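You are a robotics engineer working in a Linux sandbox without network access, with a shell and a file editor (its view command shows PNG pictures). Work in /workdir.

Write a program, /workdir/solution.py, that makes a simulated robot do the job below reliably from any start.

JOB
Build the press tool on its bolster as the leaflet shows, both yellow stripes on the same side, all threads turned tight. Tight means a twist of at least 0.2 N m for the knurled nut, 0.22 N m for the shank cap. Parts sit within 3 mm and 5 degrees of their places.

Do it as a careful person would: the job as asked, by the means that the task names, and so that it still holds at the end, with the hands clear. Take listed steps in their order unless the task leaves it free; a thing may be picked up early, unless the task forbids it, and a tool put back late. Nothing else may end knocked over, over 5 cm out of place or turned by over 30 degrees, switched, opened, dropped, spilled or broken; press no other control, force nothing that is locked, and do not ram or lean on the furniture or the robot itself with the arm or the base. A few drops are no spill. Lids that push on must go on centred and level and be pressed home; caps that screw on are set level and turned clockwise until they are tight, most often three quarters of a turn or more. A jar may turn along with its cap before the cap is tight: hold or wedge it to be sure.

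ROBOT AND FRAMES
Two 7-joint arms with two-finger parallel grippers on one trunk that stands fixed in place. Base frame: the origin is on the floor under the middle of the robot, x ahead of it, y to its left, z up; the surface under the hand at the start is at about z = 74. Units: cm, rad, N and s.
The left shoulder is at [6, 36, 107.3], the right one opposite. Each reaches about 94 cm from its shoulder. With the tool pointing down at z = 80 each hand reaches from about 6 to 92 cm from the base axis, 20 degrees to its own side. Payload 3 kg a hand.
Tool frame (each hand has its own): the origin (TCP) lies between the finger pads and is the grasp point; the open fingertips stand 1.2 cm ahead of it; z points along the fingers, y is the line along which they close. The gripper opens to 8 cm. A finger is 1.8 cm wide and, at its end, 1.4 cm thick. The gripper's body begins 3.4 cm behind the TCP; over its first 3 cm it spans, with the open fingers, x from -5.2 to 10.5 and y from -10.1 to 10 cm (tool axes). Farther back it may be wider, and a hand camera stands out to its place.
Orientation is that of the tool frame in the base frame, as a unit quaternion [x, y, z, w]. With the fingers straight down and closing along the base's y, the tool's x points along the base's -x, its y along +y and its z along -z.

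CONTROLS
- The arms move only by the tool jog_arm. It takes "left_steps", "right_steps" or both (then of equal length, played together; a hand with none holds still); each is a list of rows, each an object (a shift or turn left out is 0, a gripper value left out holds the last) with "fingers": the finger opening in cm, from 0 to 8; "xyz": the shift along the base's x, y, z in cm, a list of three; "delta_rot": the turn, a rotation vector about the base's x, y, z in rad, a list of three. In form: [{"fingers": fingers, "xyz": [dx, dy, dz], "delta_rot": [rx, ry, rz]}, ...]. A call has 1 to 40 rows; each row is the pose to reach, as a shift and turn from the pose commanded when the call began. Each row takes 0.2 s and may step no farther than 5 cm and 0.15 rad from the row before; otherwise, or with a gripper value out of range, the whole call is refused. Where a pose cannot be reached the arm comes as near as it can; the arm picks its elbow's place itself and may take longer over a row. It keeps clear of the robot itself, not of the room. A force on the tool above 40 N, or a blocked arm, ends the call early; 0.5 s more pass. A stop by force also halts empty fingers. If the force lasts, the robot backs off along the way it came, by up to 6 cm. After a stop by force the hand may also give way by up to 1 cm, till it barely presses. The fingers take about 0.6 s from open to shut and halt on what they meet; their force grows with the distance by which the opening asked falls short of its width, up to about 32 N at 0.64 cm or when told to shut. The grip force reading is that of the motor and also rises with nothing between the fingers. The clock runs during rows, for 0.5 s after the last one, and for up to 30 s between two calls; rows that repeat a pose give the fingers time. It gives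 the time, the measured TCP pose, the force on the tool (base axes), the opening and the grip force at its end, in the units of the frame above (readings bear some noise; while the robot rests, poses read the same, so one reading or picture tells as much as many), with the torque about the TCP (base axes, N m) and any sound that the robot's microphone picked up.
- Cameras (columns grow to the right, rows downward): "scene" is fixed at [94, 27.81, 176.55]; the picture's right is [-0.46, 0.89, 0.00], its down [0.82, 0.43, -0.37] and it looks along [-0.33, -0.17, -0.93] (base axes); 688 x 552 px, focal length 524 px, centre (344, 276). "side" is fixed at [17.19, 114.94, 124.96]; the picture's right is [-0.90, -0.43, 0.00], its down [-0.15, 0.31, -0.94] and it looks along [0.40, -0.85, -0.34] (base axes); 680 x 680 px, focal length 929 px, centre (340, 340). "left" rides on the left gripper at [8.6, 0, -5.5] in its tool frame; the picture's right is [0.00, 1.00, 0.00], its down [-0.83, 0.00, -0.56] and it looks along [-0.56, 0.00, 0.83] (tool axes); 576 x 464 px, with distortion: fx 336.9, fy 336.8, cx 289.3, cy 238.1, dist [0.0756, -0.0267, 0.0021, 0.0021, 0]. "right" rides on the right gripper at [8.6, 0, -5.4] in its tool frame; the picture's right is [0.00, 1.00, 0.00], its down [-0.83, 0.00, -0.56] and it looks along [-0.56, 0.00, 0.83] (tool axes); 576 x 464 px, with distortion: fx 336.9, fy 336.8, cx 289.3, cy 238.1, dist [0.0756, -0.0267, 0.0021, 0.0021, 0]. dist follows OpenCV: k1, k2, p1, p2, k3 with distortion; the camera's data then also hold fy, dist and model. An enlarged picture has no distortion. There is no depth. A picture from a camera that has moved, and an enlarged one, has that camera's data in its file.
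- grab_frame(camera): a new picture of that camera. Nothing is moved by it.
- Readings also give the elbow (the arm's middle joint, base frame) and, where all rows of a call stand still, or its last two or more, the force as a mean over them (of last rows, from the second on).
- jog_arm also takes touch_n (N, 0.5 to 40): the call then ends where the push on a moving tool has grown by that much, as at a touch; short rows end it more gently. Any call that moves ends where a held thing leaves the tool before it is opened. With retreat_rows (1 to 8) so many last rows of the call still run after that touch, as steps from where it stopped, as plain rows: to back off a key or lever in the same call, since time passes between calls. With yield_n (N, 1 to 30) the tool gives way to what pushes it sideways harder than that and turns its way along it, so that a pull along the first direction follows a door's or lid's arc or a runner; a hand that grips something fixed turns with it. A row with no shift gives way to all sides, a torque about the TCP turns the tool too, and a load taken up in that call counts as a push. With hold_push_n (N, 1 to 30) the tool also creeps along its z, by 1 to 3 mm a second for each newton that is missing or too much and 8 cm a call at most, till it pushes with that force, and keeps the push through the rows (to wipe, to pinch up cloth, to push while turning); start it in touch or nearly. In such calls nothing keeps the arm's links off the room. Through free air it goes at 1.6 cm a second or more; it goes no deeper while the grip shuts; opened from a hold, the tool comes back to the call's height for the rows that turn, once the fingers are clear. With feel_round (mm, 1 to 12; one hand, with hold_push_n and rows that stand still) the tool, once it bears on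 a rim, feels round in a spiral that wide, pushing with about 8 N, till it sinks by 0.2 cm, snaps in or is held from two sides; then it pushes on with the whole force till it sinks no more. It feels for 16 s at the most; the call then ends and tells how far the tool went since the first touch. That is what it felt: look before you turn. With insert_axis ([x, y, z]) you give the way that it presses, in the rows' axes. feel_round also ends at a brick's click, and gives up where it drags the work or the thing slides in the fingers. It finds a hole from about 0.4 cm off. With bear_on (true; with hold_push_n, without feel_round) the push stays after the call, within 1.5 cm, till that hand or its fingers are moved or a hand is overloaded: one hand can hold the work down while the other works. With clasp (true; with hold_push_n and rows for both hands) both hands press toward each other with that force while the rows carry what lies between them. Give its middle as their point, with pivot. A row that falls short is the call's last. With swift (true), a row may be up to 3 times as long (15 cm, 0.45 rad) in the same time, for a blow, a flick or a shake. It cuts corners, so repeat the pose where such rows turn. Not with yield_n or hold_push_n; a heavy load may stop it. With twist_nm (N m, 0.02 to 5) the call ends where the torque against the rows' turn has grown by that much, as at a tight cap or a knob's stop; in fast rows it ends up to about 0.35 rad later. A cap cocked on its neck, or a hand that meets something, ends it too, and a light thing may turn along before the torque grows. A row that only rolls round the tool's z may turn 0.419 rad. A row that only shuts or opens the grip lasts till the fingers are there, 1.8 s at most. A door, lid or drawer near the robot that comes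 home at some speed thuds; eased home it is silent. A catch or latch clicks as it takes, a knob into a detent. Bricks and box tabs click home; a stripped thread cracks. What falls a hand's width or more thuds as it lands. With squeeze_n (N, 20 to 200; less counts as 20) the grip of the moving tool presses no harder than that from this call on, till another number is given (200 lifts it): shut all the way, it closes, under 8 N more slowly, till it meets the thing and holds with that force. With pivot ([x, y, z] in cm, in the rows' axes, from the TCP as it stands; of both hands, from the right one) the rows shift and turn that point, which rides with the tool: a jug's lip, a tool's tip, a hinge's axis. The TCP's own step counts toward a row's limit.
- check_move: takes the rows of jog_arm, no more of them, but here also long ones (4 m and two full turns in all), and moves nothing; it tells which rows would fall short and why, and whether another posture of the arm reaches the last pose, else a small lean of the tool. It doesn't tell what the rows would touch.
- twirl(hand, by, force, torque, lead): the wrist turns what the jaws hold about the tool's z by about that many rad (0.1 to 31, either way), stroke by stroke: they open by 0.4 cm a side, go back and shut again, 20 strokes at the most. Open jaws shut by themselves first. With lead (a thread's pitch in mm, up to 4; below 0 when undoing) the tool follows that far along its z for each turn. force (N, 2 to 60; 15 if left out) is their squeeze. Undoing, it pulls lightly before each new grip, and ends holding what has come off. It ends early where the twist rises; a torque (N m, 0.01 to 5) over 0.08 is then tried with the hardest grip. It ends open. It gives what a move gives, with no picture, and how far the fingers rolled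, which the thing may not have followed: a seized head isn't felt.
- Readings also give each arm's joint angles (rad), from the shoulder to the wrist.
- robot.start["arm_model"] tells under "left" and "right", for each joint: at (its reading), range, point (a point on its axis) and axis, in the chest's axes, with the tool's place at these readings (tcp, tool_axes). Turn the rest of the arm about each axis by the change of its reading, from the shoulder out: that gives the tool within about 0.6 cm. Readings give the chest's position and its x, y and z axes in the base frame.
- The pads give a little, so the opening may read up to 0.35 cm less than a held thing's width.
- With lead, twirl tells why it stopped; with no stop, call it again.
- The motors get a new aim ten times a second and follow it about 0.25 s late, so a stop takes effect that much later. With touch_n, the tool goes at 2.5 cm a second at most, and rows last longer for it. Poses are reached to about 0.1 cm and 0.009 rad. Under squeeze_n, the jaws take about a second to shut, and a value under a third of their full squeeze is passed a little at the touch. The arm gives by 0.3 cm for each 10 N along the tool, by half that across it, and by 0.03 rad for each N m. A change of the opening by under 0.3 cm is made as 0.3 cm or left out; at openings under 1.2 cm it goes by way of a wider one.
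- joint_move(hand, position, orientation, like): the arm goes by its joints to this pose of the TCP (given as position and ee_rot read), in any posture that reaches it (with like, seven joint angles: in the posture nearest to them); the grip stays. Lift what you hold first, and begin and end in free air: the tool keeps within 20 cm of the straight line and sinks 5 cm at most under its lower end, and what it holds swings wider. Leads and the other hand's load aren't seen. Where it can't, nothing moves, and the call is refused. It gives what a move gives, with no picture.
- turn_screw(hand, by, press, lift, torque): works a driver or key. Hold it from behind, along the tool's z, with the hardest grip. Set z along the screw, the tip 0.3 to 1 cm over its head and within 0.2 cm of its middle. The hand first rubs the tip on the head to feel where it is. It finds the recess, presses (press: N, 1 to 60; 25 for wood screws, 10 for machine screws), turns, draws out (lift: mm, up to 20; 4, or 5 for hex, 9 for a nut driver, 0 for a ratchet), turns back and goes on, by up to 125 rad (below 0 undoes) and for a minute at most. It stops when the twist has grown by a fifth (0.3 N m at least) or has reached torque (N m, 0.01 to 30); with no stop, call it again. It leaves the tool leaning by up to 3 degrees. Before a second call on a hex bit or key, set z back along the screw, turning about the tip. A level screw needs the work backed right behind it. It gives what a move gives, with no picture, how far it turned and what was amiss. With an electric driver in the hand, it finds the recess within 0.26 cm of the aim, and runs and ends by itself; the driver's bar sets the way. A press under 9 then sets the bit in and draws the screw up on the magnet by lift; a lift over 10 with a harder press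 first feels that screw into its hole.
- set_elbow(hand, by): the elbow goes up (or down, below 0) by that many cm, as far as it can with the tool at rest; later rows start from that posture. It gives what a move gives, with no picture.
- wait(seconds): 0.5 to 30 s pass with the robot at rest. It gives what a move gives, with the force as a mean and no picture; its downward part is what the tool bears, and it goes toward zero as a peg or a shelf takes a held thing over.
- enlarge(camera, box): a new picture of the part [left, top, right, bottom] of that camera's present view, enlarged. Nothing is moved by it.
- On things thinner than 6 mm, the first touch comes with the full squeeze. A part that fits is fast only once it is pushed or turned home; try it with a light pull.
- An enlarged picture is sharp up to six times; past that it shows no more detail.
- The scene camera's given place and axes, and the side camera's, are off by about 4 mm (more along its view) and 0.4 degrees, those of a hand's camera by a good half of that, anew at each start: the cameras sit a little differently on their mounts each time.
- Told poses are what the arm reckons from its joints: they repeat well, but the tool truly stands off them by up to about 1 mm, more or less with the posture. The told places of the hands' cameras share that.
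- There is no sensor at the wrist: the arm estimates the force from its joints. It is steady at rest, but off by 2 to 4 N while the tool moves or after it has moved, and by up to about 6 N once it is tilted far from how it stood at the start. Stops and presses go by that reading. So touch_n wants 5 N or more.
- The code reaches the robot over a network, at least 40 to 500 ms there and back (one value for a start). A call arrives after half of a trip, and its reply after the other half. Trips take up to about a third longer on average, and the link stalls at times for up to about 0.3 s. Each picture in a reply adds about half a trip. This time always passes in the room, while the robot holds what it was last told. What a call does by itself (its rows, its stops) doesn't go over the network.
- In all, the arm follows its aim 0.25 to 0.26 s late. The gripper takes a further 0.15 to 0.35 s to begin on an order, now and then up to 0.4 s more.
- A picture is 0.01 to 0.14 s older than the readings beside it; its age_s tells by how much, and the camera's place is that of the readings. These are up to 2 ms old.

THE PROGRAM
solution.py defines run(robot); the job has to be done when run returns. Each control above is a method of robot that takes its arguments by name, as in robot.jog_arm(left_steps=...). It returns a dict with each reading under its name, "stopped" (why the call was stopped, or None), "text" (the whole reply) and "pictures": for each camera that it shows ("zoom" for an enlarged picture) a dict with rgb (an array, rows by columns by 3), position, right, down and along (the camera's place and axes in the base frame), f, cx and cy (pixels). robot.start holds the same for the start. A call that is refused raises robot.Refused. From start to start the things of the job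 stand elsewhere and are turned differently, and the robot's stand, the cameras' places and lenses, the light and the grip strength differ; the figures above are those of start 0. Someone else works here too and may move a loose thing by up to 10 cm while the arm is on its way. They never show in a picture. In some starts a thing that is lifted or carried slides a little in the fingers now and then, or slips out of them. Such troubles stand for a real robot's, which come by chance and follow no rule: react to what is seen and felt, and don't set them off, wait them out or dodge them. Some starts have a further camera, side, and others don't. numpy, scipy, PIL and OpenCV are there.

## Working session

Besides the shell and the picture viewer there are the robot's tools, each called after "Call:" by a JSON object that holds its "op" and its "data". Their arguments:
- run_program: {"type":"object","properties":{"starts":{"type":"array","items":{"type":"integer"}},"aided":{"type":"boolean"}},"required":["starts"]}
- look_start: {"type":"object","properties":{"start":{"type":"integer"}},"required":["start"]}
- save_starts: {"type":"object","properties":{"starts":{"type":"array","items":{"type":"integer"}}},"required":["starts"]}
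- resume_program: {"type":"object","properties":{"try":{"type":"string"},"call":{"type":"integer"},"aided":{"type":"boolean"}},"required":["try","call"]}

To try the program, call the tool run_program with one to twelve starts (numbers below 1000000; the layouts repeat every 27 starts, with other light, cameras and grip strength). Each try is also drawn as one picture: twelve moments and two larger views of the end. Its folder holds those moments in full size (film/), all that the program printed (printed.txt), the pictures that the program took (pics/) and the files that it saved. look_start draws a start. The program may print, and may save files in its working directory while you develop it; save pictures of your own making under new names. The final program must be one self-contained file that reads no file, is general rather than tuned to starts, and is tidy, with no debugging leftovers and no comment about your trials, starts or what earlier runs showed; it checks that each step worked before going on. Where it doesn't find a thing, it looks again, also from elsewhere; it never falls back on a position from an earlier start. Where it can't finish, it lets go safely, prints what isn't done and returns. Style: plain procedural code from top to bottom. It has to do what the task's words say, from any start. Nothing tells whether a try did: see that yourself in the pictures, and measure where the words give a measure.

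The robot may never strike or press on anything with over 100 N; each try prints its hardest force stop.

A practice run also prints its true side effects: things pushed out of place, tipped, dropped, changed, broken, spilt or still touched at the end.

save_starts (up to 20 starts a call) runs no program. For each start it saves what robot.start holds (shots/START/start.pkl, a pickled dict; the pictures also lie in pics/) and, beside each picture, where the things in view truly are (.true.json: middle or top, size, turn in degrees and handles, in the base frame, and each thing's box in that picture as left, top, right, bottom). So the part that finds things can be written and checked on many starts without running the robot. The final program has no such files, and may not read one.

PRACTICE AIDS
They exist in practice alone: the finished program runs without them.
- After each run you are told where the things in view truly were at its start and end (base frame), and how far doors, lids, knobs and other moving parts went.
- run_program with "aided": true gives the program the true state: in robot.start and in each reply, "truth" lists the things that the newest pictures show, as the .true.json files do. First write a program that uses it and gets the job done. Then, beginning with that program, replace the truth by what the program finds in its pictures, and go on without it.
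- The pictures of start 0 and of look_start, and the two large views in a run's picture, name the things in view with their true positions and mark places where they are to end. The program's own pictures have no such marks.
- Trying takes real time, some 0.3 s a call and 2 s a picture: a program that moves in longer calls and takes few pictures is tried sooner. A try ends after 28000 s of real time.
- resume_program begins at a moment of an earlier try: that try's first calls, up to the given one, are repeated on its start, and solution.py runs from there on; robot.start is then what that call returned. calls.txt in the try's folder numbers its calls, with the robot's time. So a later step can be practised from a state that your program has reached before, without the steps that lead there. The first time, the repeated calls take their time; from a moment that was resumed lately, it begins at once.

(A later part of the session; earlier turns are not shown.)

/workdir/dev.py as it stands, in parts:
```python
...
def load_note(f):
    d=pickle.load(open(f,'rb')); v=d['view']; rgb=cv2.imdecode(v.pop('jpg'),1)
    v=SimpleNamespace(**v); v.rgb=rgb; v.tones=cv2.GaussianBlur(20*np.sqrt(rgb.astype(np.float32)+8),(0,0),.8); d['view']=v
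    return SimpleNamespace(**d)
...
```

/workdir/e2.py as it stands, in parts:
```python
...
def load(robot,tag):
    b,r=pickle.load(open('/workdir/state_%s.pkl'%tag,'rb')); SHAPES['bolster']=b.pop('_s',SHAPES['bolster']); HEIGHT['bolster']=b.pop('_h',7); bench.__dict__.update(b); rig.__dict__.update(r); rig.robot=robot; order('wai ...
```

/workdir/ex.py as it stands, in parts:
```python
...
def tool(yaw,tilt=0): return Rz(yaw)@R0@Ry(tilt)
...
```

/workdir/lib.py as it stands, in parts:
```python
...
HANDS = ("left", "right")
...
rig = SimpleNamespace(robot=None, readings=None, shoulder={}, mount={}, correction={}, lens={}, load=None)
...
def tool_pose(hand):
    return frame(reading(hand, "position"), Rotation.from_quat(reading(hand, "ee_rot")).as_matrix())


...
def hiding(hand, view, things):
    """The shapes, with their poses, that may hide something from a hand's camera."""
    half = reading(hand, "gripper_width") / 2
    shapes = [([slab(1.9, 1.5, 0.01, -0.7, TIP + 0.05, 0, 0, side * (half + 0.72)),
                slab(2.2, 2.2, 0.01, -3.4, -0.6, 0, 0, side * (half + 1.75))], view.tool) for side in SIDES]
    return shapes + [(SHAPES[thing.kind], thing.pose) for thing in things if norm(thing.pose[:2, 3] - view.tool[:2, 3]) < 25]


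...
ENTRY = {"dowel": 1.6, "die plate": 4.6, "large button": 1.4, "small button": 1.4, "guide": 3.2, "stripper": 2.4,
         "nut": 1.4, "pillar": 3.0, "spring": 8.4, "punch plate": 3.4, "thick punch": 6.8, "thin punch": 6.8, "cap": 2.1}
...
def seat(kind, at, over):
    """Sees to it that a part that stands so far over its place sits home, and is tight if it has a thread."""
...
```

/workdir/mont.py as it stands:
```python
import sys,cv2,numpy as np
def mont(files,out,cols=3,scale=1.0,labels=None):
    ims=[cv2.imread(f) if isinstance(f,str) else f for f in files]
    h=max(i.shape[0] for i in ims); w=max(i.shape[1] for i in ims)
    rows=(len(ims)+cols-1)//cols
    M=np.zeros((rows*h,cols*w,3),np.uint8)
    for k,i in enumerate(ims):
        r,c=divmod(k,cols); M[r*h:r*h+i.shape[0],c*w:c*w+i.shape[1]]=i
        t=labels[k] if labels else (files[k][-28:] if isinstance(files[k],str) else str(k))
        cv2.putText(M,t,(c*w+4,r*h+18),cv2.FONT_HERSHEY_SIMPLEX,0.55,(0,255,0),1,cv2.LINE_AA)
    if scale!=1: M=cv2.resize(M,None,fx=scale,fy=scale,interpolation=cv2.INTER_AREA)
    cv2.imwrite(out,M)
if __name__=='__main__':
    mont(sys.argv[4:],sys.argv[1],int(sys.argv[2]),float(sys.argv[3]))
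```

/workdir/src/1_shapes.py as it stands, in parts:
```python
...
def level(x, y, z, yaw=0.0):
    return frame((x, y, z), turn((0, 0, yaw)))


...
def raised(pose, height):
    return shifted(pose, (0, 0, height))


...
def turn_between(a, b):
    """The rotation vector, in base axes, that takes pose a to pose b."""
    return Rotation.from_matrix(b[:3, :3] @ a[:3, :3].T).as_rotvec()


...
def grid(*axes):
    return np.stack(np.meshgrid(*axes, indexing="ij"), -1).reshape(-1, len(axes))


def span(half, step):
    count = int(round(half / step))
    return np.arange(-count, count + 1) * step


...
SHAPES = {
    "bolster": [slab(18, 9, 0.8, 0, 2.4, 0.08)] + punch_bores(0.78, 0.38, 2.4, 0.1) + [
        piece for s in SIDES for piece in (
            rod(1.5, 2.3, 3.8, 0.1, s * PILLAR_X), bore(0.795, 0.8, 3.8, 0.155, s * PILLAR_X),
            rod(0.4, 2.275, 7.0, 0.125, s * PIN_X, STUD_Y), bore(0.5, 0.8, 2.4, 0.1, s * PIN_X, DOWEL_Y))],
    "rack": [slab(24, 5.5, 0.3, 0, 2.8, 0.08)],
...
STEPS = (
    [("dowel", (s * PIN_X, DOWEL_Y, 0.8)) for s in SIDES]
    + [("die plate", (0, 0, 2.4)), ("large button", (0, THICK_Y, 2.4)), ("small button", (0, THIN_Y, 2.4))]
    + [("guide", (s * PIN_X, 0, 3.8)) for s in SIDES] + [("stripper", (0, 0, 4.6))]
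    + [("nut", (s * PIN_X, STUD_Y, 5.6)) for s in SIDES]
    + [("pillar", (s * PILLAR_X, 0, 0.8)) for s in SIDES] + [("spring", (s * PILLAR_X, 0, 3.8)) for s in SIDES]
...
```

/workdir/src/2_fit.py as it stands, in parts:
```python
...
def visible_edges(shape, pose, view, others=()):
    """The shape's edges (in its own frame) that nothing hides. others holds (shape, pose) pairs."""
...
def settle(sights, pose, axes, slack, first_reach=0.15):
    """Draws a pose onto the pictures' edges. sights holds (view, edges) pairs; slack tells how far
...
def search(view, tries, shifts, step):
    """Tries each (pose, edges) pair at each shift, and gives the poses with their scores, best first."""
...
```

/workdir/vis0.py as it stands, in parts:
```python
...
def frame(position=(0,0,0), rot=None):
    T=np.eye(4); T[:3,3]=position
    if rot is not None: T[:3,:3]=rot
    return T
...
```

```bash
cd /workdir && cat src/7_handle.py
```

```text
# ---------------------------------------------------------------- moving about and measuring

TOUCH = 7.0


def at_height(pose, z):
    return raised(pose, z - pose[2, 3])


def others_than(thing):
    return [other for other in bench.things if other is not thing]


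def safe_height():
    """A height at which the tool, with what it holds, clears all that stands on the bench."""
    hanging = norm(rig.load.held[:3, 3]) + 0.5 if rig.load else TIP
    return bench.height + max(RACK_FLOOR + HEIGHT["pillar"], HEIGHT["bolster"]) + hanging + 2.5


def fly(hand, goal, fingers=None):
    """Goes up, across and down to the goal."""
    here, safe = tool_pose(hand), safe_height()
    if here[2, 3] < safe - 0.5:
        go(hand, at_height(here, safe), stride=2.0)
    go(hand, at_height(goal, max(safe, goal[2, 3])), fingers=fingers)
    if goal[2, 3] < safe:
        go(hand, goal, stride=2.0)


def park(hand):
    rest = hand_pose((36, 62 * SIDE_OF[hand], 102), 0.7 * SIDE_OF[hand])
    if miss(hand, rest) > 2:
        fly(hand, rest)


def use(hand):
    """Gets the other hand out of the way."""
    park(HANDS[hand == "left"])
    bench.hand = hand


def hiding(hand, view, things):
    """The shapes, with their poses, that may hide something from a hand's camera."""
    half = reading(hand, "gripper_width") / 2
    shapes = [([slab(1.9, 1.5, 0.01, -0.7, TIP + 0.05, 0, 0, side * (half + 0.72)),
                slab(2.2, 2.2, 0.01, -3.4, -0.6, 0, 0, side * (half + 1.75))], view.tool) for side in SIDES]
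    return shapes + [(SHAPES[thing.kind], thing.pose) for thing in things if norm(thing.pose[:2, 3] - view.tool[:2, 3]) < 25]


def sight(hand, thing, doubt, also=()):
    """Measures where a standing thing is. also holds further shapes, with their poses, that may hide it."""
    view = look_at(hand, thing.kind, thing.pose, min(doubt, 1.5) + 0.3)
    others = hiding(hand, view, others_than(thing)) + list(also)
    pose, support = fit_standing(thing.kind, thing.pose, [view], doubt, min(0.25, doubt / 6), others, 0.03 if doubt < 2 else 0.5)
    note("sight", thing.kind, pose, thing.pose, support, view)  #D
    check(support > 0.4, f"the {thing.kind} is not where it was")
    thing.pose = level(*pose[:3, 3], yaw_of(pose))


def survey(steps):
    """Finds the bolster, the rack and the parts for the given steps: with the scene camera, then with the hands'."""
    wanted = ["bolster", "rack"] + [kind for kind, _ in steps]
    earlier, bench.things = bench.things, []
    find_things("scene", wanted, earlier)
    for bolster in things_of("bolster"):
        square_scene(bolster)
    for hand in HANDS:
        for y in (12, 40):
            if any(len(things_of(kind)) < wanted.count(kind) for kind in wanted):
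                use(hand)
                fly(hand, hand_pose((62, y * SIDE_OF[hand], bench.height + 30), 0, -0.2), fingers=8)
                find_things(hand, wanted, earlier)
    check(things_of("bolster"), "the bolster is not to be seen")
    bench.bolster = things_of("bolster")[0]
    log("== survey", len(bench.things), "things, height %.2f" % bench.height)  #D


def square_scene(bolster):
    """Measures the bolster with a hand, and corrects the scene camera and what it has found by the difference."""
    x, y, z = bolster.pose[:3, 3]
    hand = HANDS[int(y < 0)]
    use(hand)
    fly(hand, hand_pose((min(x - 5, 70), y, safe_height() + 4), 0), fingers=8)
    sight(hand, bolster, 2.8)
    shift = bolster.pose[:3, 3] - (x, y, z)
    for thing in others_than(bolster):
        thing.pose = shifted(thing.pose, shift)
    camera = camera_pose(rig.lens["scene"])
    rig.correction["scene"] = inv(camera) @ shifted(camera @ rig.correction["scene"], shift)
    bench.height += shift[2]


def sight_load():
    """Measures how the held part lies in the fingers, where it may have slid or turned."""
    hand, kind, held = rig.load.hand, rig.load.kind, rig.load.held
    view = look_at(hand, kind, tool_pose(hand) @ held, 0.9)
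    shape, fingers, step = SHAPES[kind], hiding(hand, view, []), 0.05
    edges = visible_edges(shape, view.tool @ held, view, fingers)
    lever = max(RADIUS[kind], norm(held[:3, 3]))
    tries = [(view.tool @ frame(rotation=turn((0, pitch, 0))) @ held, edges) for pitch in span(0.25, 1.5 * step / lever)]
    across, up = view.tool[:3, 1], (view.tool @ held)[:3, 2]
    axes = frame(view.tool[:3, 3], Rotation.from_matrix(np.c_[np.cross(across, up), across, up]).as_matrix())
    fits = []
    for sideways in (0.0, 0.8):
        pose = search(view, tries, grid(span(sideways, step), [0], span(1.2, step)) @ axes[:3, :3].T, step)[0][1]
        for reach in (0.1, 0.06):
            edges = visible_edges(shape, pose, view, fingers)
            pose, support = settle([(view, edges)], pose, axes, [sideways + 1e-4, 0.03, 0.2, 0.01, 0.05, 0.01], reach)
        note("held", kind, pose, view.tool @ held, support, view, edges)  #D
        fits.append((support - 0.15 * sideways, pose))
    support, pose = max(fits, key=lambda fit: fit[0])
    check(support > 0.3, f"the {kind} is not seen in the fingers")
    rig.load.held = inv(view.tool) @ pose


def height_over(hand, kind, at):
    """Measures how far over its place on the bolster a part stands; infinite if it isn't seen there."""
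    sight(hand, bench.bolster, 0.4, [(SHAPES[kind], bench.bolster.pose @ level(*at))])
    seat = bench.bolster.pose @ level(*at)
    view = look_at(hand, kind, seat, 1.0)
    others = hiding(hand, view, bench.things)
    tries = [raised(seat, z) for z in np.arange(0, ENTRY[kind] + 0.6, 0.5)]
    tries = [(pose, visible_edges(SHAPES[kind], pose, view, others)) for pose in tries]
    pose = search(view, tries, grid([0], [0], span(0.25, 0.05)), 0.1)[0][1]
    edges = visible_edges(SHAPES[kind], pose, view, others)
    pose, support = settle([(view, edges)], pose, frame(pose[:3, 3]), [0.003, 0.003, 0.3, 0.003, 0.003, 0.003], 0.12)
    note("seated", kind, pose, seat, support, view, edges)  #D
    return pose[2, 3] - seat[2, 3] if support > 0.35 else np.inf


# ---------------------------------------------------------------- handling the parts

# How far over its place a part first meets what it goes on or into.
ENTRY = {"dowel": 1.6, "die plate": 4.6, "large button": 1.4, "small button": 1.4, "guide": 3.2, "stripper": 2.4,
         "nut": 1.4, "pillar": 3.0, "spring": 8.4, "punch plate": 3.4, "thick punch": 6.8, "thin punch": 6.8, "cap": 2.1}
# How far over its place it has found all its pins and holes.
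CAUGHT = {"dowel": 1.25, "die plate": 1.0, "large button": 1.1, "small button": 1.1, "guide": 1.0, "stripper": 0.55,
          "nut": 1.1, "pillar": 2.4, "spring": 3.0, "punch plate": 1.0, "thick punch": 0.66, "thin punch": 0.66, "cap": 0.85}
# How much of its height ends up in a hole, where the fingertips can't follow.
SUNK = {"large button": 1.4, "small button": 1.4, "thick punch": 6.8, "thin punch": 6.8}
PUSH_FITS = {"dowel", "large button", "small button"}
PITCH = {"nut": 0.125, "cap": 0.2}
SEATED = 0.18


def push_down(hand, z, force, idle):
    """Presses the tool down to the height z with at most that force, giving way to what pushes it sideways,
    and eases off again. idle is the force that it reads in free air. Gives the height that it got to."""
    height = tool_pose(hand)[2, 3]
    for _ in range(60):
        sunk, height = height - tool_pose(hand)[2, 3], tool_pose(hand)[2, 3]
        felt = reading(hand, "contact_force") - idle
        log("   push", tool_pose(hand)[:3, 3], felt, "short %.2f" % (height - z))  #D
        if height < z + 0.03 or felt[2] > force:
            break
        step = 0.4 if felt[2] < 3 and sunk > 0.1 and height > z + 0.5 else 0.1 + force / 250
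        if jog(hand, [{"xyz": [0.008 * felt[0], 0.008 * felt[1], -step]}]):
            return height
    if felt[2] > 5:
        jog(hand, [{"xyz": [0, 0, 0.025 * felt[2]]}])
    return height


def line_up(hand, goal, points):
    """Corrects the tool until the given points of its frame are over where the goal has them."""
    for _ in range(4):
        go(hand, goal, stride=1.0)
        error = carry(tool_pose(hand), points) - carry(goal, points)
        log("   line up", error[:, :2].ravel())  #D
        if norm(error[:, :2], axis=1).max() < 0.055:
            break


def open_for(width):
    return min(8.0, width + 2 * PLAY)


def take(thing, plan):
    """Picks a thing up, for a carry like the planned one."""
    hand, kind = plan.hand, thing.kind
    use(hand)
    fly(hand, at_height(plan.take, safe_height()), fingers=8)
    sight(hand, thing, 1.6)
    plan = plan_carry(kind, thing.pose, plan.goal, others_than(thing), [hand])
    check(plan, f"the {kind} lies out of this hand's reach")
    log("== take", kind, hand, "tilt %.0f cost %.1f" % (np.degrees(norm(lean_and_yaw(hand, plan.take)[0])), plan.cost))  #D
    grip = inv(thing.pose) @ plan.take
    go(hand, at_height(plan.take, tool_pose(hand)[2, 3]), fingers=open_for(plan.width))
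    go(hand, at_height(plan.take, thing.pose[2, 3] + HEIGHT[kind] + TIP + 1.3), touch_n=TOUCH)
    sight(hand, thing, 0.4)
    move(hand, thing.pose @ grip, stride=0.5, touch_n=TOUCH)
    check(miss(hand, thing.pose @ grip) < 0.35, f"the fingers don't get round the {kind}")
    held = inv(tool_pose(hand)) @ thing.pose
    set_fingers(hand, 0)
    rep(hand, "gripped %s %.2f" % (kind, miss(hand, thing.pose @ grip)))  #D
    check(0.3 * plan.width < reading(hand, "gripper_width") < plan.width + 0.4, f"the fingers missed the {kind}")
    held = shifted(held, (0, -carry(held, (0, 0, grip[2, 3]))[1], 0))
    rig.load = SimpleNamespace(kind=kind, held=held, home=thing.pose, **vars(plan))
    bench.things = others_than(thing)
    go(hand, raised(tool_pose(hand), 3.5), stride=0.6)


def tool_for(goal, like):
    """The tool pose that brings the held part to the goal; a round part leaves the tool turned like the given pose."""
    if rig.load.kind in ROUND:
        goal = goal @ level(0, 0, 0, yaw_of(inv(goal) @ like @ rig.load.held))
    return goal @ inv(rig.load.held)


def lower(goal, like, entry, force):
    """Lowers the held part from over its entry to the goal. Gives how far over the goal it stays."""
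    hand, kind, held = rig.load.hand, rig.load.kind, rig.load.held
    tool = tool_for(goal, like)
    reach = 0 if kind in ROUND else 0.7 * RADIUS[kind]
    line_up(hand, raised(tool, entry + 0.5), carry(held, [(side * reach, 0, 0) for side in SIDES]))
    idle = reading(hand, "contact_force")
    tips = carry(inv(held), [(side * PAD_HALF, 0, TIP) for side in SIDES])[:, 2].min()
    lowest = raised(tool, max(0, SUNK.get(kind, 0) + 0.08 - tips) if entry > 2 or force > 12 else 0)
    move(hand, lowest, stride=0.5, touch_n=TOUCH)
    rep(hand, "down")  #D
    return push_down(hand, lowest[2, 3], force, idle) - tool[2, 3]


def let_go():
    hand = rig.load.hand
    set_fingers(hand, open_for(rig.load.width))
    rise = HEIGHT[rig.load.kind] - norm(rig.load.held[:3, 3]) + TIP + 2.5
    rig.load = None
    go(hand, raised(tool_pose(hand), max(rise, 4)), stride=1.0)


def set_down(goal, like):
    """Sets the held part down on the table, or back in the rack."""
    hand, kind = rig.load.hand, rig.load.kind
    entry = 2.0 if goal[2, 3] > bench.height + 0.4 else 0.3
    fly(hand, raised(tool_for(goal, like), entry + 2))
    with suppress(Trouble):
        sight_load()
    lower(goal, like, entry, 5)
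    bench.things.append(SimpleNamespace(kind=kind, pose=goal))
    let_go()


def put_on(at):
    """Puts the held part on the bolster as far as the fingers can take it. Gives how far it stays over its place."""
    hand, kind, like = rig.load.hand, rig.load.kind, rig.load.put
    for attempt, offset in enumerate(((0, 0), (0, 0), (0.12, 0), (-0.12, 0), (0, 0.12), (0, -0.12))):
        hover = raised(tool_for(bench.bolster.pose @ level(*at), like), ENTRY[kind] + 2)
        if kind == "punch plate":  # It would hide the bolster.
            fly(hand, min((raised(hover @ frame((0, 6.5 * side, 0)), 1.5) for side in SIDES), key=lambda tool: strain(hand, tool)))
        elif attempt == 0:
            fly(hand, hover)
        sight(hand, bench.bolster, 0.8, [(SHAPES[kind], tool_pose(hand) @ rig.load.held)])
        sight_load()
        if kind == "punch plate":
            go(hand, raised(tool_for(bench.bolster.pose @ level(*at), like), ENTRY[kind] + 2))
        seat = bench.bolster.pose @ level(*at) @ level(*offset, 0)
        over = lower(seat, like, ENTRY[kind], 22 if kind in PUSH_FITS else 7 if kind in PITCH else 12)
        log("   over the seat %.2f" % over)  #D
        if over < CAUGHT[kind]:
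            let_go()
            return over
        go(hand, at_height(tool_pose(hand), tool_for(seat, like)[2, 3] + ENTRY[kind] + 2), stride=1.0)
    raise Trouble(f"the {kind} does not go on")


def press_home(kind, at, over):
    """Presses a part that stands so far over its place home with the shut fingertips."""
    hand, tool = plan_press(kind, bench.bolster.pose @ level(*at), bench.things)
    if hand != bench.hand or miss(hand, tool) > 10:
        use(hand)
        fly(hand, raised(tool, over + 3), fingers=0)
    go(hand, raised(tool, over + 3), fingers=0)
    touch = inv(bench.bolster.pose) @ tool
    sight(hand, bench.bolster, 0.6, [(SHAPES[kind], bench.bolster.pose @ level(*at))])
    tool = bench.bolster.pose @ touch
    line_up(hand, raised(tool, over + 0.6), [(0, 0, TIP)])
    idle = reading(hand, "contact_force")
    move(hand, tool, stride=0.5, touch_n=TOUCH)
    push_down(hand, tool[2, 3] - 0.3, 30, idle)
    go(hand, raised(tool, 3.5), stride=1.0)
    set_fingers(hand, 6)
    return hand


def spin(hand, angle, fingers, sink, **options):
    """Sets the fingers, then turns the tool clockwise about the upright through its TCP while it sinks."""
    upright = tool_pose(hand)[2, 2] < -0.999
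    shares = np.linspace(0, 1, int(np.ceil(abs(angle) / (0.35 if upright else 0.12))) + 1)[1:]
    rows = [{"fingers": float(fingers)}] + [{"xyz": [0, 0, -sink * share], "delta_rot": [0, 0, -angle * share]} for share in shares]
    before = tool_pose(hand)
    stopped = jog(hand, rows, swift=bool(upright), **options)
    rep(hand, "spin %.2f of %.2f" % (-turn_between(before, tool_pose(hand))[2], angle))  #D
    return stopped, -turn_between(before, tool_pose(hand))[2]


def tighten(kind, at, over):
    """Runs a threaded part down stroke by stroke, and turns it on till the hardest grip slides over it."""
    hand, tool, stroke = plan_strokes(kind, bench.bolster.pose @ level(*at), bench.things)
    log("== tighten", kind, hand, "tilt %.0f stroke %.1f" % (np.degrees(norm(lean_and_yaw(hand, tool)[0])), stroke))  #D
    opening, grip = open_for(GRIPS[kind][1][0]), inv(bench.bolster.pose) @ tool
    if hand != bench.hand or miss(hand, tool) > 10:
        use(hand)
        fly(hand, raised(tool, over + 3.5), fingers=opening)
    go(hand, raised(tool, over + 3.5), fingers=opening)
    sight(hand, bench.bolster, 0.6, [(SHAPES[kind], bench.bolster.pose @ level(*at))])
    tool = bench.bolster.pose @ grip
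    line_up(hand, raised(tool, over + 3), [(0, 0, 0)])
    go(hand, raised(tool, over), stride=0.5, touch_n=TOUCH)
    left, stalls = over / PITCH[kind] * 2 * np.pi, 0
    while stalls < 2:
        check(left > -25, f"the {kind} does not get tight")
        sink = PITCH[kind] * stroke / (2 * np.pi) * (left > 0)
        stopped, turned = spin(hand, stroke, 0, sink + 0.08, twist_nm=0.28)
        left -= turned
        stalls = stalls + 1 if stopped and turned < 0.8 else 0
        if stopped:
            set_fingers(hand, opening)
            go(hand, raised(tool, max(0, left) * PITCH[kind] / (2 * np.pi)))
            if stalls == 1:
                spin(hand, min(stroke, 1.2), 0, 0)
                spin(hand, -min(stroke, 1.2), opening, 0)
        else:
            spin(hand, -stroke, opening, -0.08)
    go(hand, raised(tool, over + 3.5), stride=1.0)
    return hand
```

```bash
cd /workdir && cat dbg.py dev.py build.py summ.py; ls runs | tail -20
```

```text
# ---- dev hooks
import time as _time
np.set_printoptions(precision=3,suppress=True,linewidth=200)
_N=[0]; _CALLS=[0]; _T0=_time.time()
_LOG=[]
def log(*a):
    if not _LOG: _LOG.append(open('log.txt','w'))
    print(*a,file=_LOG[0],flush=True)
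def rep(h,tag=''):
    r=rig.readings; log(tag,h[0],'t',r['t'],'p',r[h+'_position'],'F',r[h+'_contact_force'],'Tz',r[h+'_ft_torque'][2],'w',r[h+'_gripper_width'],r[h+'_grasp_force'],'|',' '.join(l for l in r['text'].split('\n') if not l.startswith(('left','right','chest','t:')))[:260].replace('; the commanded pose now lies on the row\'s line, as far along as the tool got','').replace('the force on the tool changed by as much as was asked','TOUCH'))
def p6(T): return np.r_[T[:3,3],np.degrees(Rotation.from_matrix(T[:3,:3]).as_rotvec())].round(2)
def note(what,kind,pose,before,support,view,edges=None):
    _N[0]+=1; log('[%d] %s %s'%(_N[0],what,kind),np.r_[pose[:3,3],np.degrees(yaw_of(pose))].round(2),'d',np.r_[pose[:3,3]-before[:3,3],np.degrees(turn_between(before,pose))].round(2),'q %.2f'%support,'rt %.0f'%(_time.time()-_T0))
    im=view.rgb[:,:,::-1].copy()
    if edges is None: edges=visible_edges(SHAPES[kind],pose,view)
    if len(edges[0]):
        for u in project(view,carry(pose,edges[0])):
            if np.abs(u).max()<3000: cv2.circle(im,tuple(int(v) for v in u*16),16,(0,0,255),-1,cv2.LINE_AA,4)
    cv2.imwrite('n%03d.jpg'%_N[0],im)
    import pickle; d={k:v for k,v in view.__dict__.items() if k not in ('rgb','tones')}; d['jpg']=cv2.imencode('.jpg',view.rgb,[1,97,cv2.IMWRITE_JPEG_SAMPLING_FACTOR,cv2.IMWRITE_JPEG_SAMPLING_FACTOR_444])[1]
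    pickle.dump(dict(what=what,kind=kind,pose=pose,before=before,q=support,view=d,things=[(t.kind,t.pose) for t in bench.things],shape=list(SHAPES['bolster']),load=rig.load,readings={k:v for k,v in rig.readings.items() if k not in('pictures','truth')}),open('n%03d.pkl'%_N[0],'wb'))
def save_step(n):
    import pickle; pickle.dump((dict(bench.__dict__),{k:v for k,v in rig.__dict__.items() if k!='robot'},SHAPES['bolster'],HEIGHT['bolster'],_CALLS[0]),open('step%02d.pkl'%n,'wb'))
"""dev helpers (not part of the final program)"""
from lib import *
from scipy import ndimage
import lib,pickle,os
np.set_printoptions(precision=3,suppress=True,linewidth=200)
NAME={'die set bolster':'bolster','guide pillar':'pillar','dowel pin':'dowel','strip guide':'guide','urethane spring':'spring','die plate':'die plate','stripper plate':'stripper','punch plate':'punch plate','small die button':'small button','large die button':'large button','thin punch':'thin punch','thick punch':'thick punch'}
def parse(things): return [(NAME.get(t['name'],t['name']),level(*t['centre'][:2],t['foot_top_z'][0],np.radians(t['yaw']))) for t in things]
def rep(h,tag=''):
    r=rig.readings; print(tag,'t',r['t'],'p',r[h+'_position'],'F',r[h+'_contact_force'],'T',r[h+'_ft_torque'],'w',r[h+'_gripper_width'],r[h+'_grasp_force'],'stop',r['stopped'],'|',' '.join(l for l in r['text'].split('\n') if not l.startswith(('left','right','chest','t:'))))
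def p6(T): return np.r_[T[:3,3],np.degrees(Rotation.from_matrix(T[:3,:3]).as_rotvec())].round(3)
def draw(view,items,name=None):
    im=view.rgb[:,:,::-1].copy()
    for shape,T in items:
        P=visible_edges(shape,T,view,[o for o in items if o[1] is not T])[0]
        if len(P):
            for u in project(view,carry(T,P)): 
                if np.abs(u).max()<3000: cv2.circle(im,tuple(int(v) for v in u*16),16,(0,0,255),-1,cv2.LINE_AA,4)
    if name: cv2.imwrite(name,im)
    return im
import json
def saved_truth(s):
    T={}
    for c in ('scene','left','right','side'):
        f=f'/workdir/shots/{s}/pics/000_{c}.true.json'
        if os.path.exists(f):
            for t in json.load(open(f))['things']: T[t['name'],tuple(t['centre'])]=t
    return parse(T.values())
def fake(s):
    class R: start=pickle.load(open(f'/workdir/shots/{s}/start.pkl','rb'))
    set_up(R); return R
def things_from(W):
    L=[SimpleNamespace(kind=k,pose=T,done=False) for k,T in W]
    p=[T for k,T in W if k=='thick punch'][0]
    L.append(SimpleNamespace(kind='rack',pose=p@level(-10,0,-.8),done=False)); return L
def load_view(run,n,hand):
    j=json.load(open(f'/workdir/runs/{run}/pics/{n:03d}_zoom.json')); j['rgb']=cv2.imread(f'/workdir/runs/{run}/pics/{n:03d}_zoom.png')[:,:,::-1].copy()
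    v=as_view(j,rig.correction[hand]); v.tool=v.camera@inv(rig.mount[hand]@rig.correction[hand]); return v
def load_state(tag):
    b,r=pickle.load(open('/workdir/state_%s.pkl'%tag,'rb')); bench.__dict__.update(b); rig.__dict__.update(r)
def load_note(f):
    d=pickle.load(open(f,'rb')); v=d['view']; rgb=cv2.imdecode(v.pop('jpg'),1)
    v=SimpleNamespace(**v); v.rgb=rgb; v.tones=cv2.GaussianBlur(20*np.sqrt(rgb.astype(np.float32)+8),(0,0),.8); d['view']=v
    return SimpleNamespace(**d)
NAME.update({'knurled nut':'nut','shank cap':'cap'})
import glob,sys,re
src=''.join(open(f).read() for f in sorted(glob.glob('/workdir/src/[0-9]*.py')))
dbg=open('/workdir/dbg.py').read()
i=src.rindex('\n\n# ------',0,src.index('def turn('))
open('/workdir/lib.py','w').write(src+'\n\n'+dbg)
if len(sys.argv)>1:
    if sys.argv[1]=='final': out=''.join(l for l in src.splitlines(True) if not l.rstrip().endswith('#D'))
    else: out=src+'\n\n'+dbg+''.join('\n\n'+open(f).read() for f in sys.argv[1:] if f!='debug')
    open('/workdir/solution.py','w').write(out)
import sys,re
for r in sys.argv[1:]:
    out=[];cur=None
    for l in open(f'runs/{r}/log.txt').read().splitlines():
        if l.startswith('==== step'): cur=[l.split(' t ')[0][10:]+':']; out.append(cur)
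        if cur is None: continue
        m=re.match(r'\[(\d+)\] (\w+) ([a-z ]+) \[.*?\] d \[(.*?)\] q (\S+)',l)
        if m:
            d=[float(x) for x in m[4].split()]; q=float(m[5]); w=m[2]
            if w=='seated':
                if q<.55 or abs(d[2])>.1: cur.append('seen[%s]%.2f/%.2f'%(m[1],d[2],q))
            elif w=='held':
                if q<.55 or max(map(abs,d[:3]))>.25 or max(map(abs,d[3:]))>2: cur.append('held[%s]%.2f(%.2f,%.2f,%.0f°)'%(m[1],q,(d[0]**2+d[1]**2)**.5,d[2],max(map(abs,d[3:]))))
            elif q<.55 or max(map(abs,d[:2]))>.5 or abs(d[2])>.12: cur.append('sight[%s]%s %.2f(%.1f,%.2f)'%(m[1],m[3][:4],q,(d[0]**2+d[1]**2)**.5,d[2]))
        m=re.match(r'== (take|tighten) (.*) (left|right) tilt (\S+)',l)
        if m and (m[4]!='0' or m[1]=='take' and (m[2] not in cur[0] or 'T' in cur)): cur.append('%s %s%s'%(m[1][:4] if m[2] in cur[0] else m[2],m[3][0],m[4]))
        if m and m[1]=='take': cur.append('T')
        m=re.match(r'\s+over the seat (\S+)',l)
        if m and (float(m[1])>.15 or float(m[1])<-.15): cur.append('o'+m[1])
        if 'TROUBLE' in l: cur.append('!!'+l[13:70])
    print('#',r,' | '.join(' '.join(x for x in c if x!='T') for c in out if len([x for x in c if x!='T'])>1))
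026_start63
026_start65
026_start68
026_start69
026_start70
026_start72
027_start10
027_start12
027_start13
027_start17
027_start19
027_start29
027_start32
027_start7
028_start0
028_start11
028_start17
028_start3
028_start4
028_start8
```

```bash
cd /workdir && cp -r src src_bak2 && ls runs/028_start4 | head -20; for s in 0 3 4 8 11 17; do echo "## $s"; grep -E "seated|over the seat|TROUBLE" runs/028_start$s/log.txt | sed -E 's/\[ *[-0-9. ]+\] d/d/' | cut -c1-120 | head -60; done | head -190
```

```text
calls.txt
film.png
log.txt
n001.jpg
n001.pkl
n002.jpg
n002.pkl
n003.jpg
n003.pkl
n004.jpg
n004.pkl
n005.jpg
n005.pkl
n006.jpg
n006.pkl
n007.jpg
n007.pkl
n008.jpg
n008.pkl
n009.jpg
## 0
   over the seat 0.01
[8] seated dowel d [-0.   -0.    0.07  0.36 -0.    0.  ] q 0.64 rt 186
   over the seat 0.86
[15] seated dowel d [ 0.   -0.    1.25  0.13  0.    0.  ] q 0.39 rt 223
[18] seated dowel d [-0.   -0.    0.77  0.42 -0.06  0.  ] q 0.54 rt 238
[21] seated dowel d [-0.   -0.    0.56  0.4  -0.11  0.  ] q 0.56 rt 256
[24] seated dowel d [-0.   -0.    0.29  0.11 -0.07 -0.  ] q 0.49 rt 273
!!!! TROUBLE dowel the dowel stays 0.3 cm over its place t 212.1 call 176
!!!! TROUBLE dowel the dowel is not where it was t 240.0 call 207
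!!!! TROUBLE dowel the dowel is not where it was t 263.3 call 236
!!!! TROUBLE dowel the dowel is not where it was t 286.5 call 265
!!!! TROUBLE dowel the dowel is not where it was t 310.5 call 294
## 3
   over the seat -0.06
[8] seated dowel d [ 0.    0.    0.08 -0.21  0.53 -0.  ] q 0.63 rt 191
   over the seat -0.01
[15] seated dowel d [ 0.    0.   -0.03 -0.09  0.04  0.  ] q 0.68 rt 233
   over the seat 0.00
[26] seated die plate d [ 0.    0.    0.03 -0.04  0.27 -0.07] q 0.73 rt 318
   over the seat 0.70
[37] seated large button d [-0.    0.    1.1  -0.05  0.   -0.  ] q 0.69 rt 414
[40] seated large button d [-0.   -0.    0.03  0.07 -0.04  0.  ] q 0.67 rt 481
   over the seat 0.90
[47] seated small button d [-0.   -0.    1.01  0.03 -0.08  0.  ] q 0.43 rt 525
!!!! TROUBLE small button the arm fell short t 431.0 call 286
!!!! TROUBLE small button the small button is not where it was t 461.8 call 315
!!!! TROUBLE small button the small button is not where it was t 489.5 call 341
!!!! TROUBLE small button the small button is not where it was t 517.0 call 367
!!!! TROUBLE small button the small button is not where it was t 546.4 call 393
## 4
   over the seat 0.55
[8] seated dowel d [-0.   -0.    0.66  0.08  0.02 -0.  ] q 0.61 rt 190
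[11] seated dowel d [-0.    0.    0.01 -0.18 -0.79 -0.  ] q 0.45 rt 208
   over the seat 0.27
[18] seated dowel d [-0.   -0.    0.35  0.01 -0.1   0.  ] q 0.65 rt 255
[21] seated dowel d [ 0.   -0.    0.06  0.11  0.41 -0.  ] q 0.67 rt 271
   over the seat 0.04
[28] seated die plate d [ 0.   -0.    0.01  0.14  0.11 -0.17] q 0.72 rt 324
   over the seat 0.92
[35] seated large button d [-0.    0.    1.09 -0.03 -0.04  0.  ] q 0.42 rt 375
[38] seated large button d [-0.   -0.    0.01  0.   -0.1   0.  ] q 0.61 rt 437
!!!! TROUBLE small button the small button is not where it was t 311.6 call 246
   over the seat 0.89
[48] seated small button d [-0.   -0.    1.05  0.1  -0.11  0.  ] q 0.52 rt 525
[51] seated small button d [-0.   -0.    0.02  0.12 -0.18  0.  ] q 0.66 rt 590
   over the seat 0.09
[58] seated guide d [-0.    0.    0.08  0.1  -0.14 -0.04] q 0.68 rt 660
   over the seat 0.02
[65] seated guide d [ 0.    0.    0.   -0.03 -0.08 -0.05] q 0.71 rt 741
   over the seat 0.02
[72] seated stripper d [ 0.   -0.    0.04  0.12  0.16  0.24] q 0.76 rt 779
   over the seat 0.92
[80] seated nut d [ 0.    0.01  0.15 -0.53 -0.06  0.  ] q 0.63 rt 1265
   over the seat 0.88
[88] seated nut d [ 0.    0.01  0.13 -0.67  0.11  0.  ] q 0.36 rt 1726
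   over the seat -0.06
[95] seated pillar d [-0.   -0.   -0.03  0.06 -0.12  0.  ] q 0.88 rt 1773
   over the seat -0.05
[102] seated pillar d [ 0.    0.   -0.04  0.04 -0.08  0.  ] q 0.83 rt 1819
   over the seat 0.04
[109] seated spring d [ 0.   -0.   -0.05  0.1   0.23  0.  ] q 0.74 rt 1912
   over the seat 0.00
[116] seated spring d [-0.    0.   -0.05 -0.18 -0.11 -0.  ] q 0.82 rt 1962
   over the seat 0.01
[123] seated punch plate d [-0.   -0.01  0.06  0.42 -0.36 -0.01] q 0.55 rt 2023
   over the seat 0.39
[130] seated thick punch d [ 0.   -0.    0.01  0.17  0.21 -0.  ] q 0.64 rt 2077
   over the seat 0.41
[137] seated thin punch d [ 0.   -0.    0.01  0.13  0.31 -0.  ] q 0.64 rt 2134
   over the seat 0.71
[145] seated cap d [ 0.    0.    0.02 -0.05  0.07 -0.  ] q 0.83 rt 2466
## 8
   over the seat 0.04
[8] seated dowel d [ 0.   -0.    0.01  0.23  0.26 -0.  ] q 0.68 rt 189
   over the seat 0.27
[15] seated dowel d [ 0.   -0.    0.2   0.31  0.18  0.  ] q 0.47 rt 234
[18] seated dowel d [-0.    0.    0.02 -0.43 -0.24 -0.  ] q 0.64 rt 254
   over the seat 0.03
[29] seated die plate d [-0.   -0.   -0.05 -0.02 -0.19  0.16] q 0.74 rt 344
   over the seat 0.97
[36] seated large button d [-0.   -0.    1.12  0.02 -0.09 -0.  ] q 0.34 rt 402
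!!!! TROUBLE large button the large button is not seen on the bolster t 300.0 call 224
[39] seated large button d [ 0.    0.    1.21 -0.02  0.15  0.  ] q 0.38 rt 449
[42] seated large button d [-0.   -0.    0.01  0.23 -0.19  0.  ] q 0.69 rt 508
   over the seat 0.89
[53] seated small button d [-0.   -0.    0.77 -0.03 -0.1  -0.  ] q 0.44 rt 591
[56] seated small button d [-0.   -0.    0.02 -0.05 -0.21  0.  ] q 0.69 rt 650
   over the seat 0.02
[63] seated guide d [-0.    0.   -0.07 -0.13 -0.14 -0.09] q 0.76 rt 683
   over the seat -0.07
[78] seated guide d [ 0.    0.   -0.07 -0.02  0.23 -0.19] q 0.83 rt 801
   over the seat 0.48
[85] seated stripper d [-0.   -0.   -0.02  0.08 -0.1  -0.25] q 0.82 rt 885
   over the seat 0.82
[93] seated nut d [-0.   -0.    0.1   0.15 -0.28  0.  ] q 0.69 rt 1372
   over the seat 0.85
[101] seated nut d [-0.   -0.    0.08  0.05 -0.27  0.  ] q 0.69 rt 1716
   over the seat 0.02
[108] seated pillar d [-0.   -0.    0.    0.12 -0.11 -0.  ] q 0.88 rt 1764
   over the seat 0.00
[115] seated pillar d [-0.    0.   -0.   -0.1  -0.12 -0.  ] q 0.89 rt 1812
   over the seat 0.01
[122] seated spring d [ 0.   -0.   -0.03  0.1   0.4   0.  ] q 0.68 rt 1871
   over the seat 0.02
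[129] seated spring d [ 0.   -0.    0.02  0.11  0.47  0.  ] q 0.69 rt 1922
!!!! TROUBLE punch plate the bolster is not where it was t 1102.3 call 727
!!!! TROUBLE punch plate the bolster is not where it was t 1158.0 call 764
!!!! TROUBLE punch plate the bolster is not where it was t 1213.2 call 802
!!!! TROUBLE punch plate the bolster is not where it was t 1268.3 call 837
!!!! TROUBLE punch plate the bolster is not where it was t 1323.3 call 874
## 11
   over the seat 0.02
[8] seated dowel d [-0.   -0.    0.09  0.46 -0.31  0.  ] q 0.67 rt 205
   over the seat -0.03
[15] seated dowel d [ 0.    0.    0.04 -0.2   0.11 -0.  ] q 0.77 rt 251
   over the seat 0.11
[26] seated die plate d [ 0.    0.   -0.   -0.11  0.15 -0.15] q 0.74 rt 372
   over the seat 0.86
[37] seated large button d [-0.    0.    0.78 -0.03 -0.05 -0.  ] q 0.40 rt 465
[40] seated large button d [-0.   -0.    0.02  0.08 -0.03 -0.  ] q 0.62 rt 521
   over the seat 0.92
[47] seated small button d [ 0.   -0.    0.86 -0.02  0.04  0.  ] q 0.36 rt 582
[50] seated small button d [ 0.   -0.    0.04  0.15  0.06  0.  ] q 0.71 rt 647
   over the seat 0.09
[57] seated guide d [ 0.    0.    0.08 -0.1   0.17 -0.11] q 0.63 rt 691
   over the seat 0.10
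[68] seated guide d [-0.    0.    0.   -0.04 -0.21  0.12] q 0.76 rt 758
   over the seat 0.02
[79] seated stripper d [ 0.   -0.   -0.01 -0.05  0.1  -0.13] q 0.80 rt 829
   over the seat 0.91
[87] seated nut d [ 0.    0.01  0.11 -0.49  0.1  -0.  ] q 0.66 rt 1347
   over the seat 0.92
[95] seated nut d [ 0.    0.    0.11 -0.33 -0.04 -0.  ] q 0.69 rt 1669
   over the seat -0.10
[102] seated pillar d [-0.   -0.   -0.04  0.25 -0.15  0.  ] q 0.85 rt 1718
   over the seat -0.11
[109] seated pillar d [ 0.    0.   -0.05 -0.05  0.06 -0.  ] q 0.91 rt 1770
   over the seat 0.02
[116] seated spring d [ 0.   -0.   -0.06  0.19  0.06 -0.  ] q 0.80 rt 1862
   over the seat 0.05
[123] seated spring d [ 0.   -0.   -0.05  0.15  0.15 -0.  ] q 0.73 rt 1952
   over the seat 0.01
[130] seated punch plate d [ 0.    0.    0.05 -0.2   0.1  -0.02] q 0.72 rt 2022
!!!! TROUBLE thick punch stopped in row 6 (left hand): the held thing left the tool; the commanded pose is now the measu
   over the seat 0.39
[140] seated thick punch d [-0.   -0.    0.01  0.15 -0.14  0.  ] q 0.23 rt 2143
!!!! TROUBLE thick punch the thick punch is not seen on the bolster t 1300.1 call 722
[143] seated thick punch d [-0.    0.   -0.03 -0.12 -0.24 -0.  ] q 0.78 rt 2195
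   over the seat 0.52
[150] seated thin punch d [-0.   -0.   -0.02  0.28 -0.14  0.  ] q 0.73 rt 2274
!!!! TROUBLE cap stopped in row 7 (right hand): the held thing left the tool; the commanded pose is now the measured one
   over the seat 0.66
[161] seated cap d [ 0.    0.    0.03 -0.34  0.07  0.  ] q 0.82 rt 2617
## 17
   over the seat -0.00
[8] seated dowel d [ 0.   -0.   -0.02  0.25  0.39  0.  ] q 0.65 rt 188
   over the seat 0.38
[15] seated dowel d [ 0.   -0.    0.27  0.14  0.13  0.  ] q 0.42 rt 224
[18] seated dowel d [-0.    0.   -0.05 -0.46 -0.3  -0.  ] q 0.47 rt 241
   over the seat 0.03
[25] seated die plate d [ 0.    0.   -0.   -0.08  0.24 -0.06] q 0.72 rt 308
   over the seat 0.84
[32] seated large button d [ 0.    0.    1.02 -0.06  0.07 -0.  ] q 0.31 rt 358
!!!! TROUBLE large button the large button is not seen on the bolster t 252.2 call 202
[35] seated large button d [ 0.    0.    1.12 -0.03  0.03  0.  ] q 0.33 rt 406
!!!! TROUBLE large button no large button is to be seen t 298.5 call 250
[38] seated large button d [ 0.    0.    1.05 -0.02  0.02  0.  ] q 0.34 rt 451
!!!! TROUBLE large button no large button is to be seen t 341.7 call 297
[41] seated large button d [ 0.    0.    1.04 -0.03  0.03  0.  ] q 0.35 rt 493
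!!!! TROUBLE large button no large button is to be seen t 386.4 call 344
[44] seated large button d [-0.   -0.    1.03  0.01 -0.02  0.  ] q 0.33 rt 536
!!!! TROUBLE large button no large button is to be seen t 428.9 call 391
```

```bash
cd /workdir && python3 mont.py v/a.jpg 3 0.7 runs/028_start17/n032.jpg runs/028_start11/n140.jpg runs/028_start4/n088.jpg runs/028_start0/n015.jpg runs/028_start11/n047.jpg runs/028_start4/n080.jpg
```

```text
(no output)
```

View /workdir/v/a.jpg

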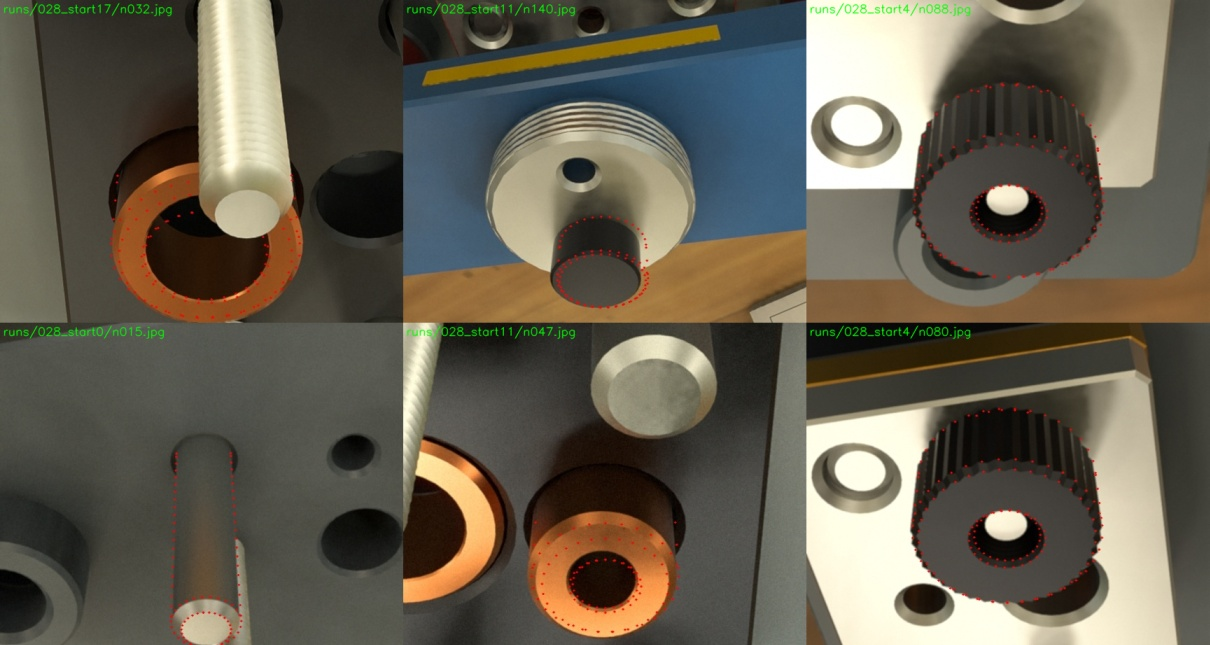

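```bash
cd /workdir && cat > t_seat.py <<'E'
from dev import *
import glob,sys
def ho(view,kind,seat,others):
    tries=[raised(seat,z) for z in np.arange(0,ENTRY[kind]+.6,.5)]
    tries=[(p,visible_edges(SHAPES[kind],p,view,others)) for p in tries]
    pose=search(view,tries,grid([0],[0],span(.25,.05)),.1)[0][1]
    edges=visible_edges(SHAPES[kind],pose,view,others)
    pose,s=settle([(view,edges)],pose,frame(pose[:3,3]),[.003,.003,.3,.003,.003,.003],.12)
    p2,s2=settle([(view,edges)],pose,frame(pose[:3,3]),[.05,.05,.02,.03,.03,.003],.15)
    return pose[2,3]-seat[2,3],s,s2,np.r_[p2[:3,3]-pose[:3,3],np.degrees(turn_between(pose,p2))]
res={};emp={}
for r in sorted(glob.glob('runs/028_*')):
    prev=None
    for f in sorted(glob.glob(r+'/n*.pkl')):
        d=pickle.load(open(f,'rb'))
        if d['what']=='seated':
            for g,tag in((f,'seat'),(prev,'wide')):
                n=load_note(g); SHAPES['bolster'][:]=n.shape; rig.readings=n.readings
                things=[SimpleNamespace(kind=k,pose=p) for k,p in d['things']]
                hand=min(HANDS,key=lambda h:norm(tool_pose(h)[:3,3]-n.view.tool[:3,3]))
                others=hiding(hand,n.view,things); B=[t.pose for t in things if t.kind=='bolster'][0]
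                if tag=='seat':
                    z,s,s2,dd=ho(n.view,n.kind,n.before,others); res.setdefault(n.kind,[]).append('%.2f/%.2f>%.2f'%(z,s,s2))
                    i=[j for j,(k,at) in enumerate(STEPS) if k==d['kind'] and norm((B@level(*at))[:3,3]-n.before[:3,3])<.3][0]
                    if i+1<len(STEPS) and z<.2:
                        k,at=STEPS[i+1]; nxt=(k,at,d['kind'],n.before)
                    else: nxt=None
                elif nxt:
                    k,at,pk,pp=nxt
                    z,s,s2,dd=ho(n.view,k,B@level(*at),others+[(SHAPES[pk],pp)]); emp.setdefault(k,[]).append('%.2f/%.2f>%.2f'%(z,s,s2))
        prev=f
for k in res: print(k,' '.join(res[k]))
print('EMPTY')
for k in emp: print(k,' '.join(emp[k]))
E
python3 build.py && python3 t_seat.py
```

```text
dowel 0.07/0.64>0.67 1.25/0.40>0.39 0.77/0.54>0.58 0.56/0.56>0.62 0.29/0.49>0.51 0.09/0.67>0.74 0.04/0.77>0.79 -0.02/0.65>0.70 0.27/0.42>0.48 -0.05/0.47>0.60 0.08/0.63>0.76 -0.03/0.67>0.77 0.66/0.61>0.64 0.01/0.45>0.67 0.35/0.65>0.65 0.06/0.67>0.72 0.01/0.68>0.72 0.20/0.47>0.52 0.02/0.64>0.69
die plate -0.00/0.74>0.75 -0.00/0.72>0.75 0.03/0.73>0.74 0.01/0.72>0.73 -0.05/0.74>0.76
large button 0.78/0.39>0.66 0.02/0.63>0.73 1.02/0.33>0.48 1.12/0.34>0.42 1.05/0.35>0.38 1.03/0.35>0.40 1.03/0.33>0.37 1.10/0.69>0.79 0.03/0.67>0.76 1.09/0.42>0.70 0.01/0.61>0.72 1.12/0.34>0.70 1.21/0.38>0.81 0.01/0.68>0.80
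small button 0.87/0.37>0.67 0.04/0.72>0.79 1.01/0.43>0.60 1.05/0.52>0.66 0.02/0.65>0.77 0.77/0.44>0.71 0.02/0.69>0.80
guide 0.08/0.64>0.73 0.00/0.76>0.84 0.08/0.69>0.76 0.00/0.71>0.86 -0.07/0.75>0.81 -0.07/0.83>0.90
stripper -0.01/0.80>0.81 0.04/0.76>0.80 -0.02/0.82>0.84
nut 0.11/0.66>0.80 0.11/0.70>0.80 0.15/0.63>0.84 0.13/0.37>0.77 0.10/0.69>0.80 0.08/0.69>0.81
pillar -0.04/0.85>0.93 -0.05/0.91>0.92 -0.03/0.88>0.88 -0.04/0.83>0.86 0.00/0.88>0.92 -0.00/0.89>0.90
spring -0.07/0.80>0.86 -0.05/0.73>0.87 -0.05/0.74>0.85 -0.05/0.82>0.84 -0.03/0.68>0.89 0.02/0.69>0.89
punch plate 0.05/0.72>0.75 0.06/0.55>0.75
thick punch 0.00/0.24>0.84 -0.03/0.79>0.80 0.01/0.64>0.69
thin punch -0.02/0.74>0.73 0.01/0.64>0.67
cap 0.03/0.81>0.85 0.02/0.83>0.84
EMPTY
dowel 1.38/0.28>0.38 1.25/0.23>0.24 1.38/0.25>0.31 1.22/0.15>0.15 1.36/0.28>0.39 1.11/0.17>0.18
die plate 2.77/0.32>0.34 1.53/0.20>0.22 4.41/0.35>0.35 1.56/0.26>0.28 1.56/0.21>0.24 1.49/0.20>0.21
large button 0.02/0.56>0.57 0.05/0.57>0.57 0.05/0.54>0.56 0.03/0.46>0.49 0.00/0.55>0.55
small button 0.01/0.52>0.53 0.02/0.44>0.45 0.00/0.48>0.49 0.03/0.33>0.33
guide 0.78/0.39>0.43 0.81/0.36>0.38 0.72/0.40>0.41 0.77/0.35>0.36 0.79/0.33>0.37 0.75/0.36>0.37
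stripper -0.18/0.38>0.39 -0.19/0.36>0.38 -0.17/0.38>0.39
nut -0.21/0.31>0.32 0.49/0.26>0.26 -0.23/0.30>0.30 -0.33/0.40>0.41 -0.27/0.33>0.32 1.26/0.16>0.16
pillar 2.62/0.36>0.37 2.59/0.33>0.34 0.25/0.00>0.00 1.75/0.00>0.00 1.75/0.12>0.12 3.77/0.08>0.08
spring -0.25/0.09>0.10 7.75/0.00>0.00 3.19/0.19>0.23 -0.25/0.00>0.00 3.22/0.25>0.25 1.75/0.00>0.00
punch plate -0.12/0.26>0.27 1.44/0.22>0.26 1.59/0.34>0.35
thick punch 0.04/0.25>0.24 -0.29/0.28>0.29
thin punch 1.62/0.39>0.38 0.41/0.27>0.27 1.41/0.29>0.32
cap 1.48/0.25>0.24 1.95/0.23>0.24
```

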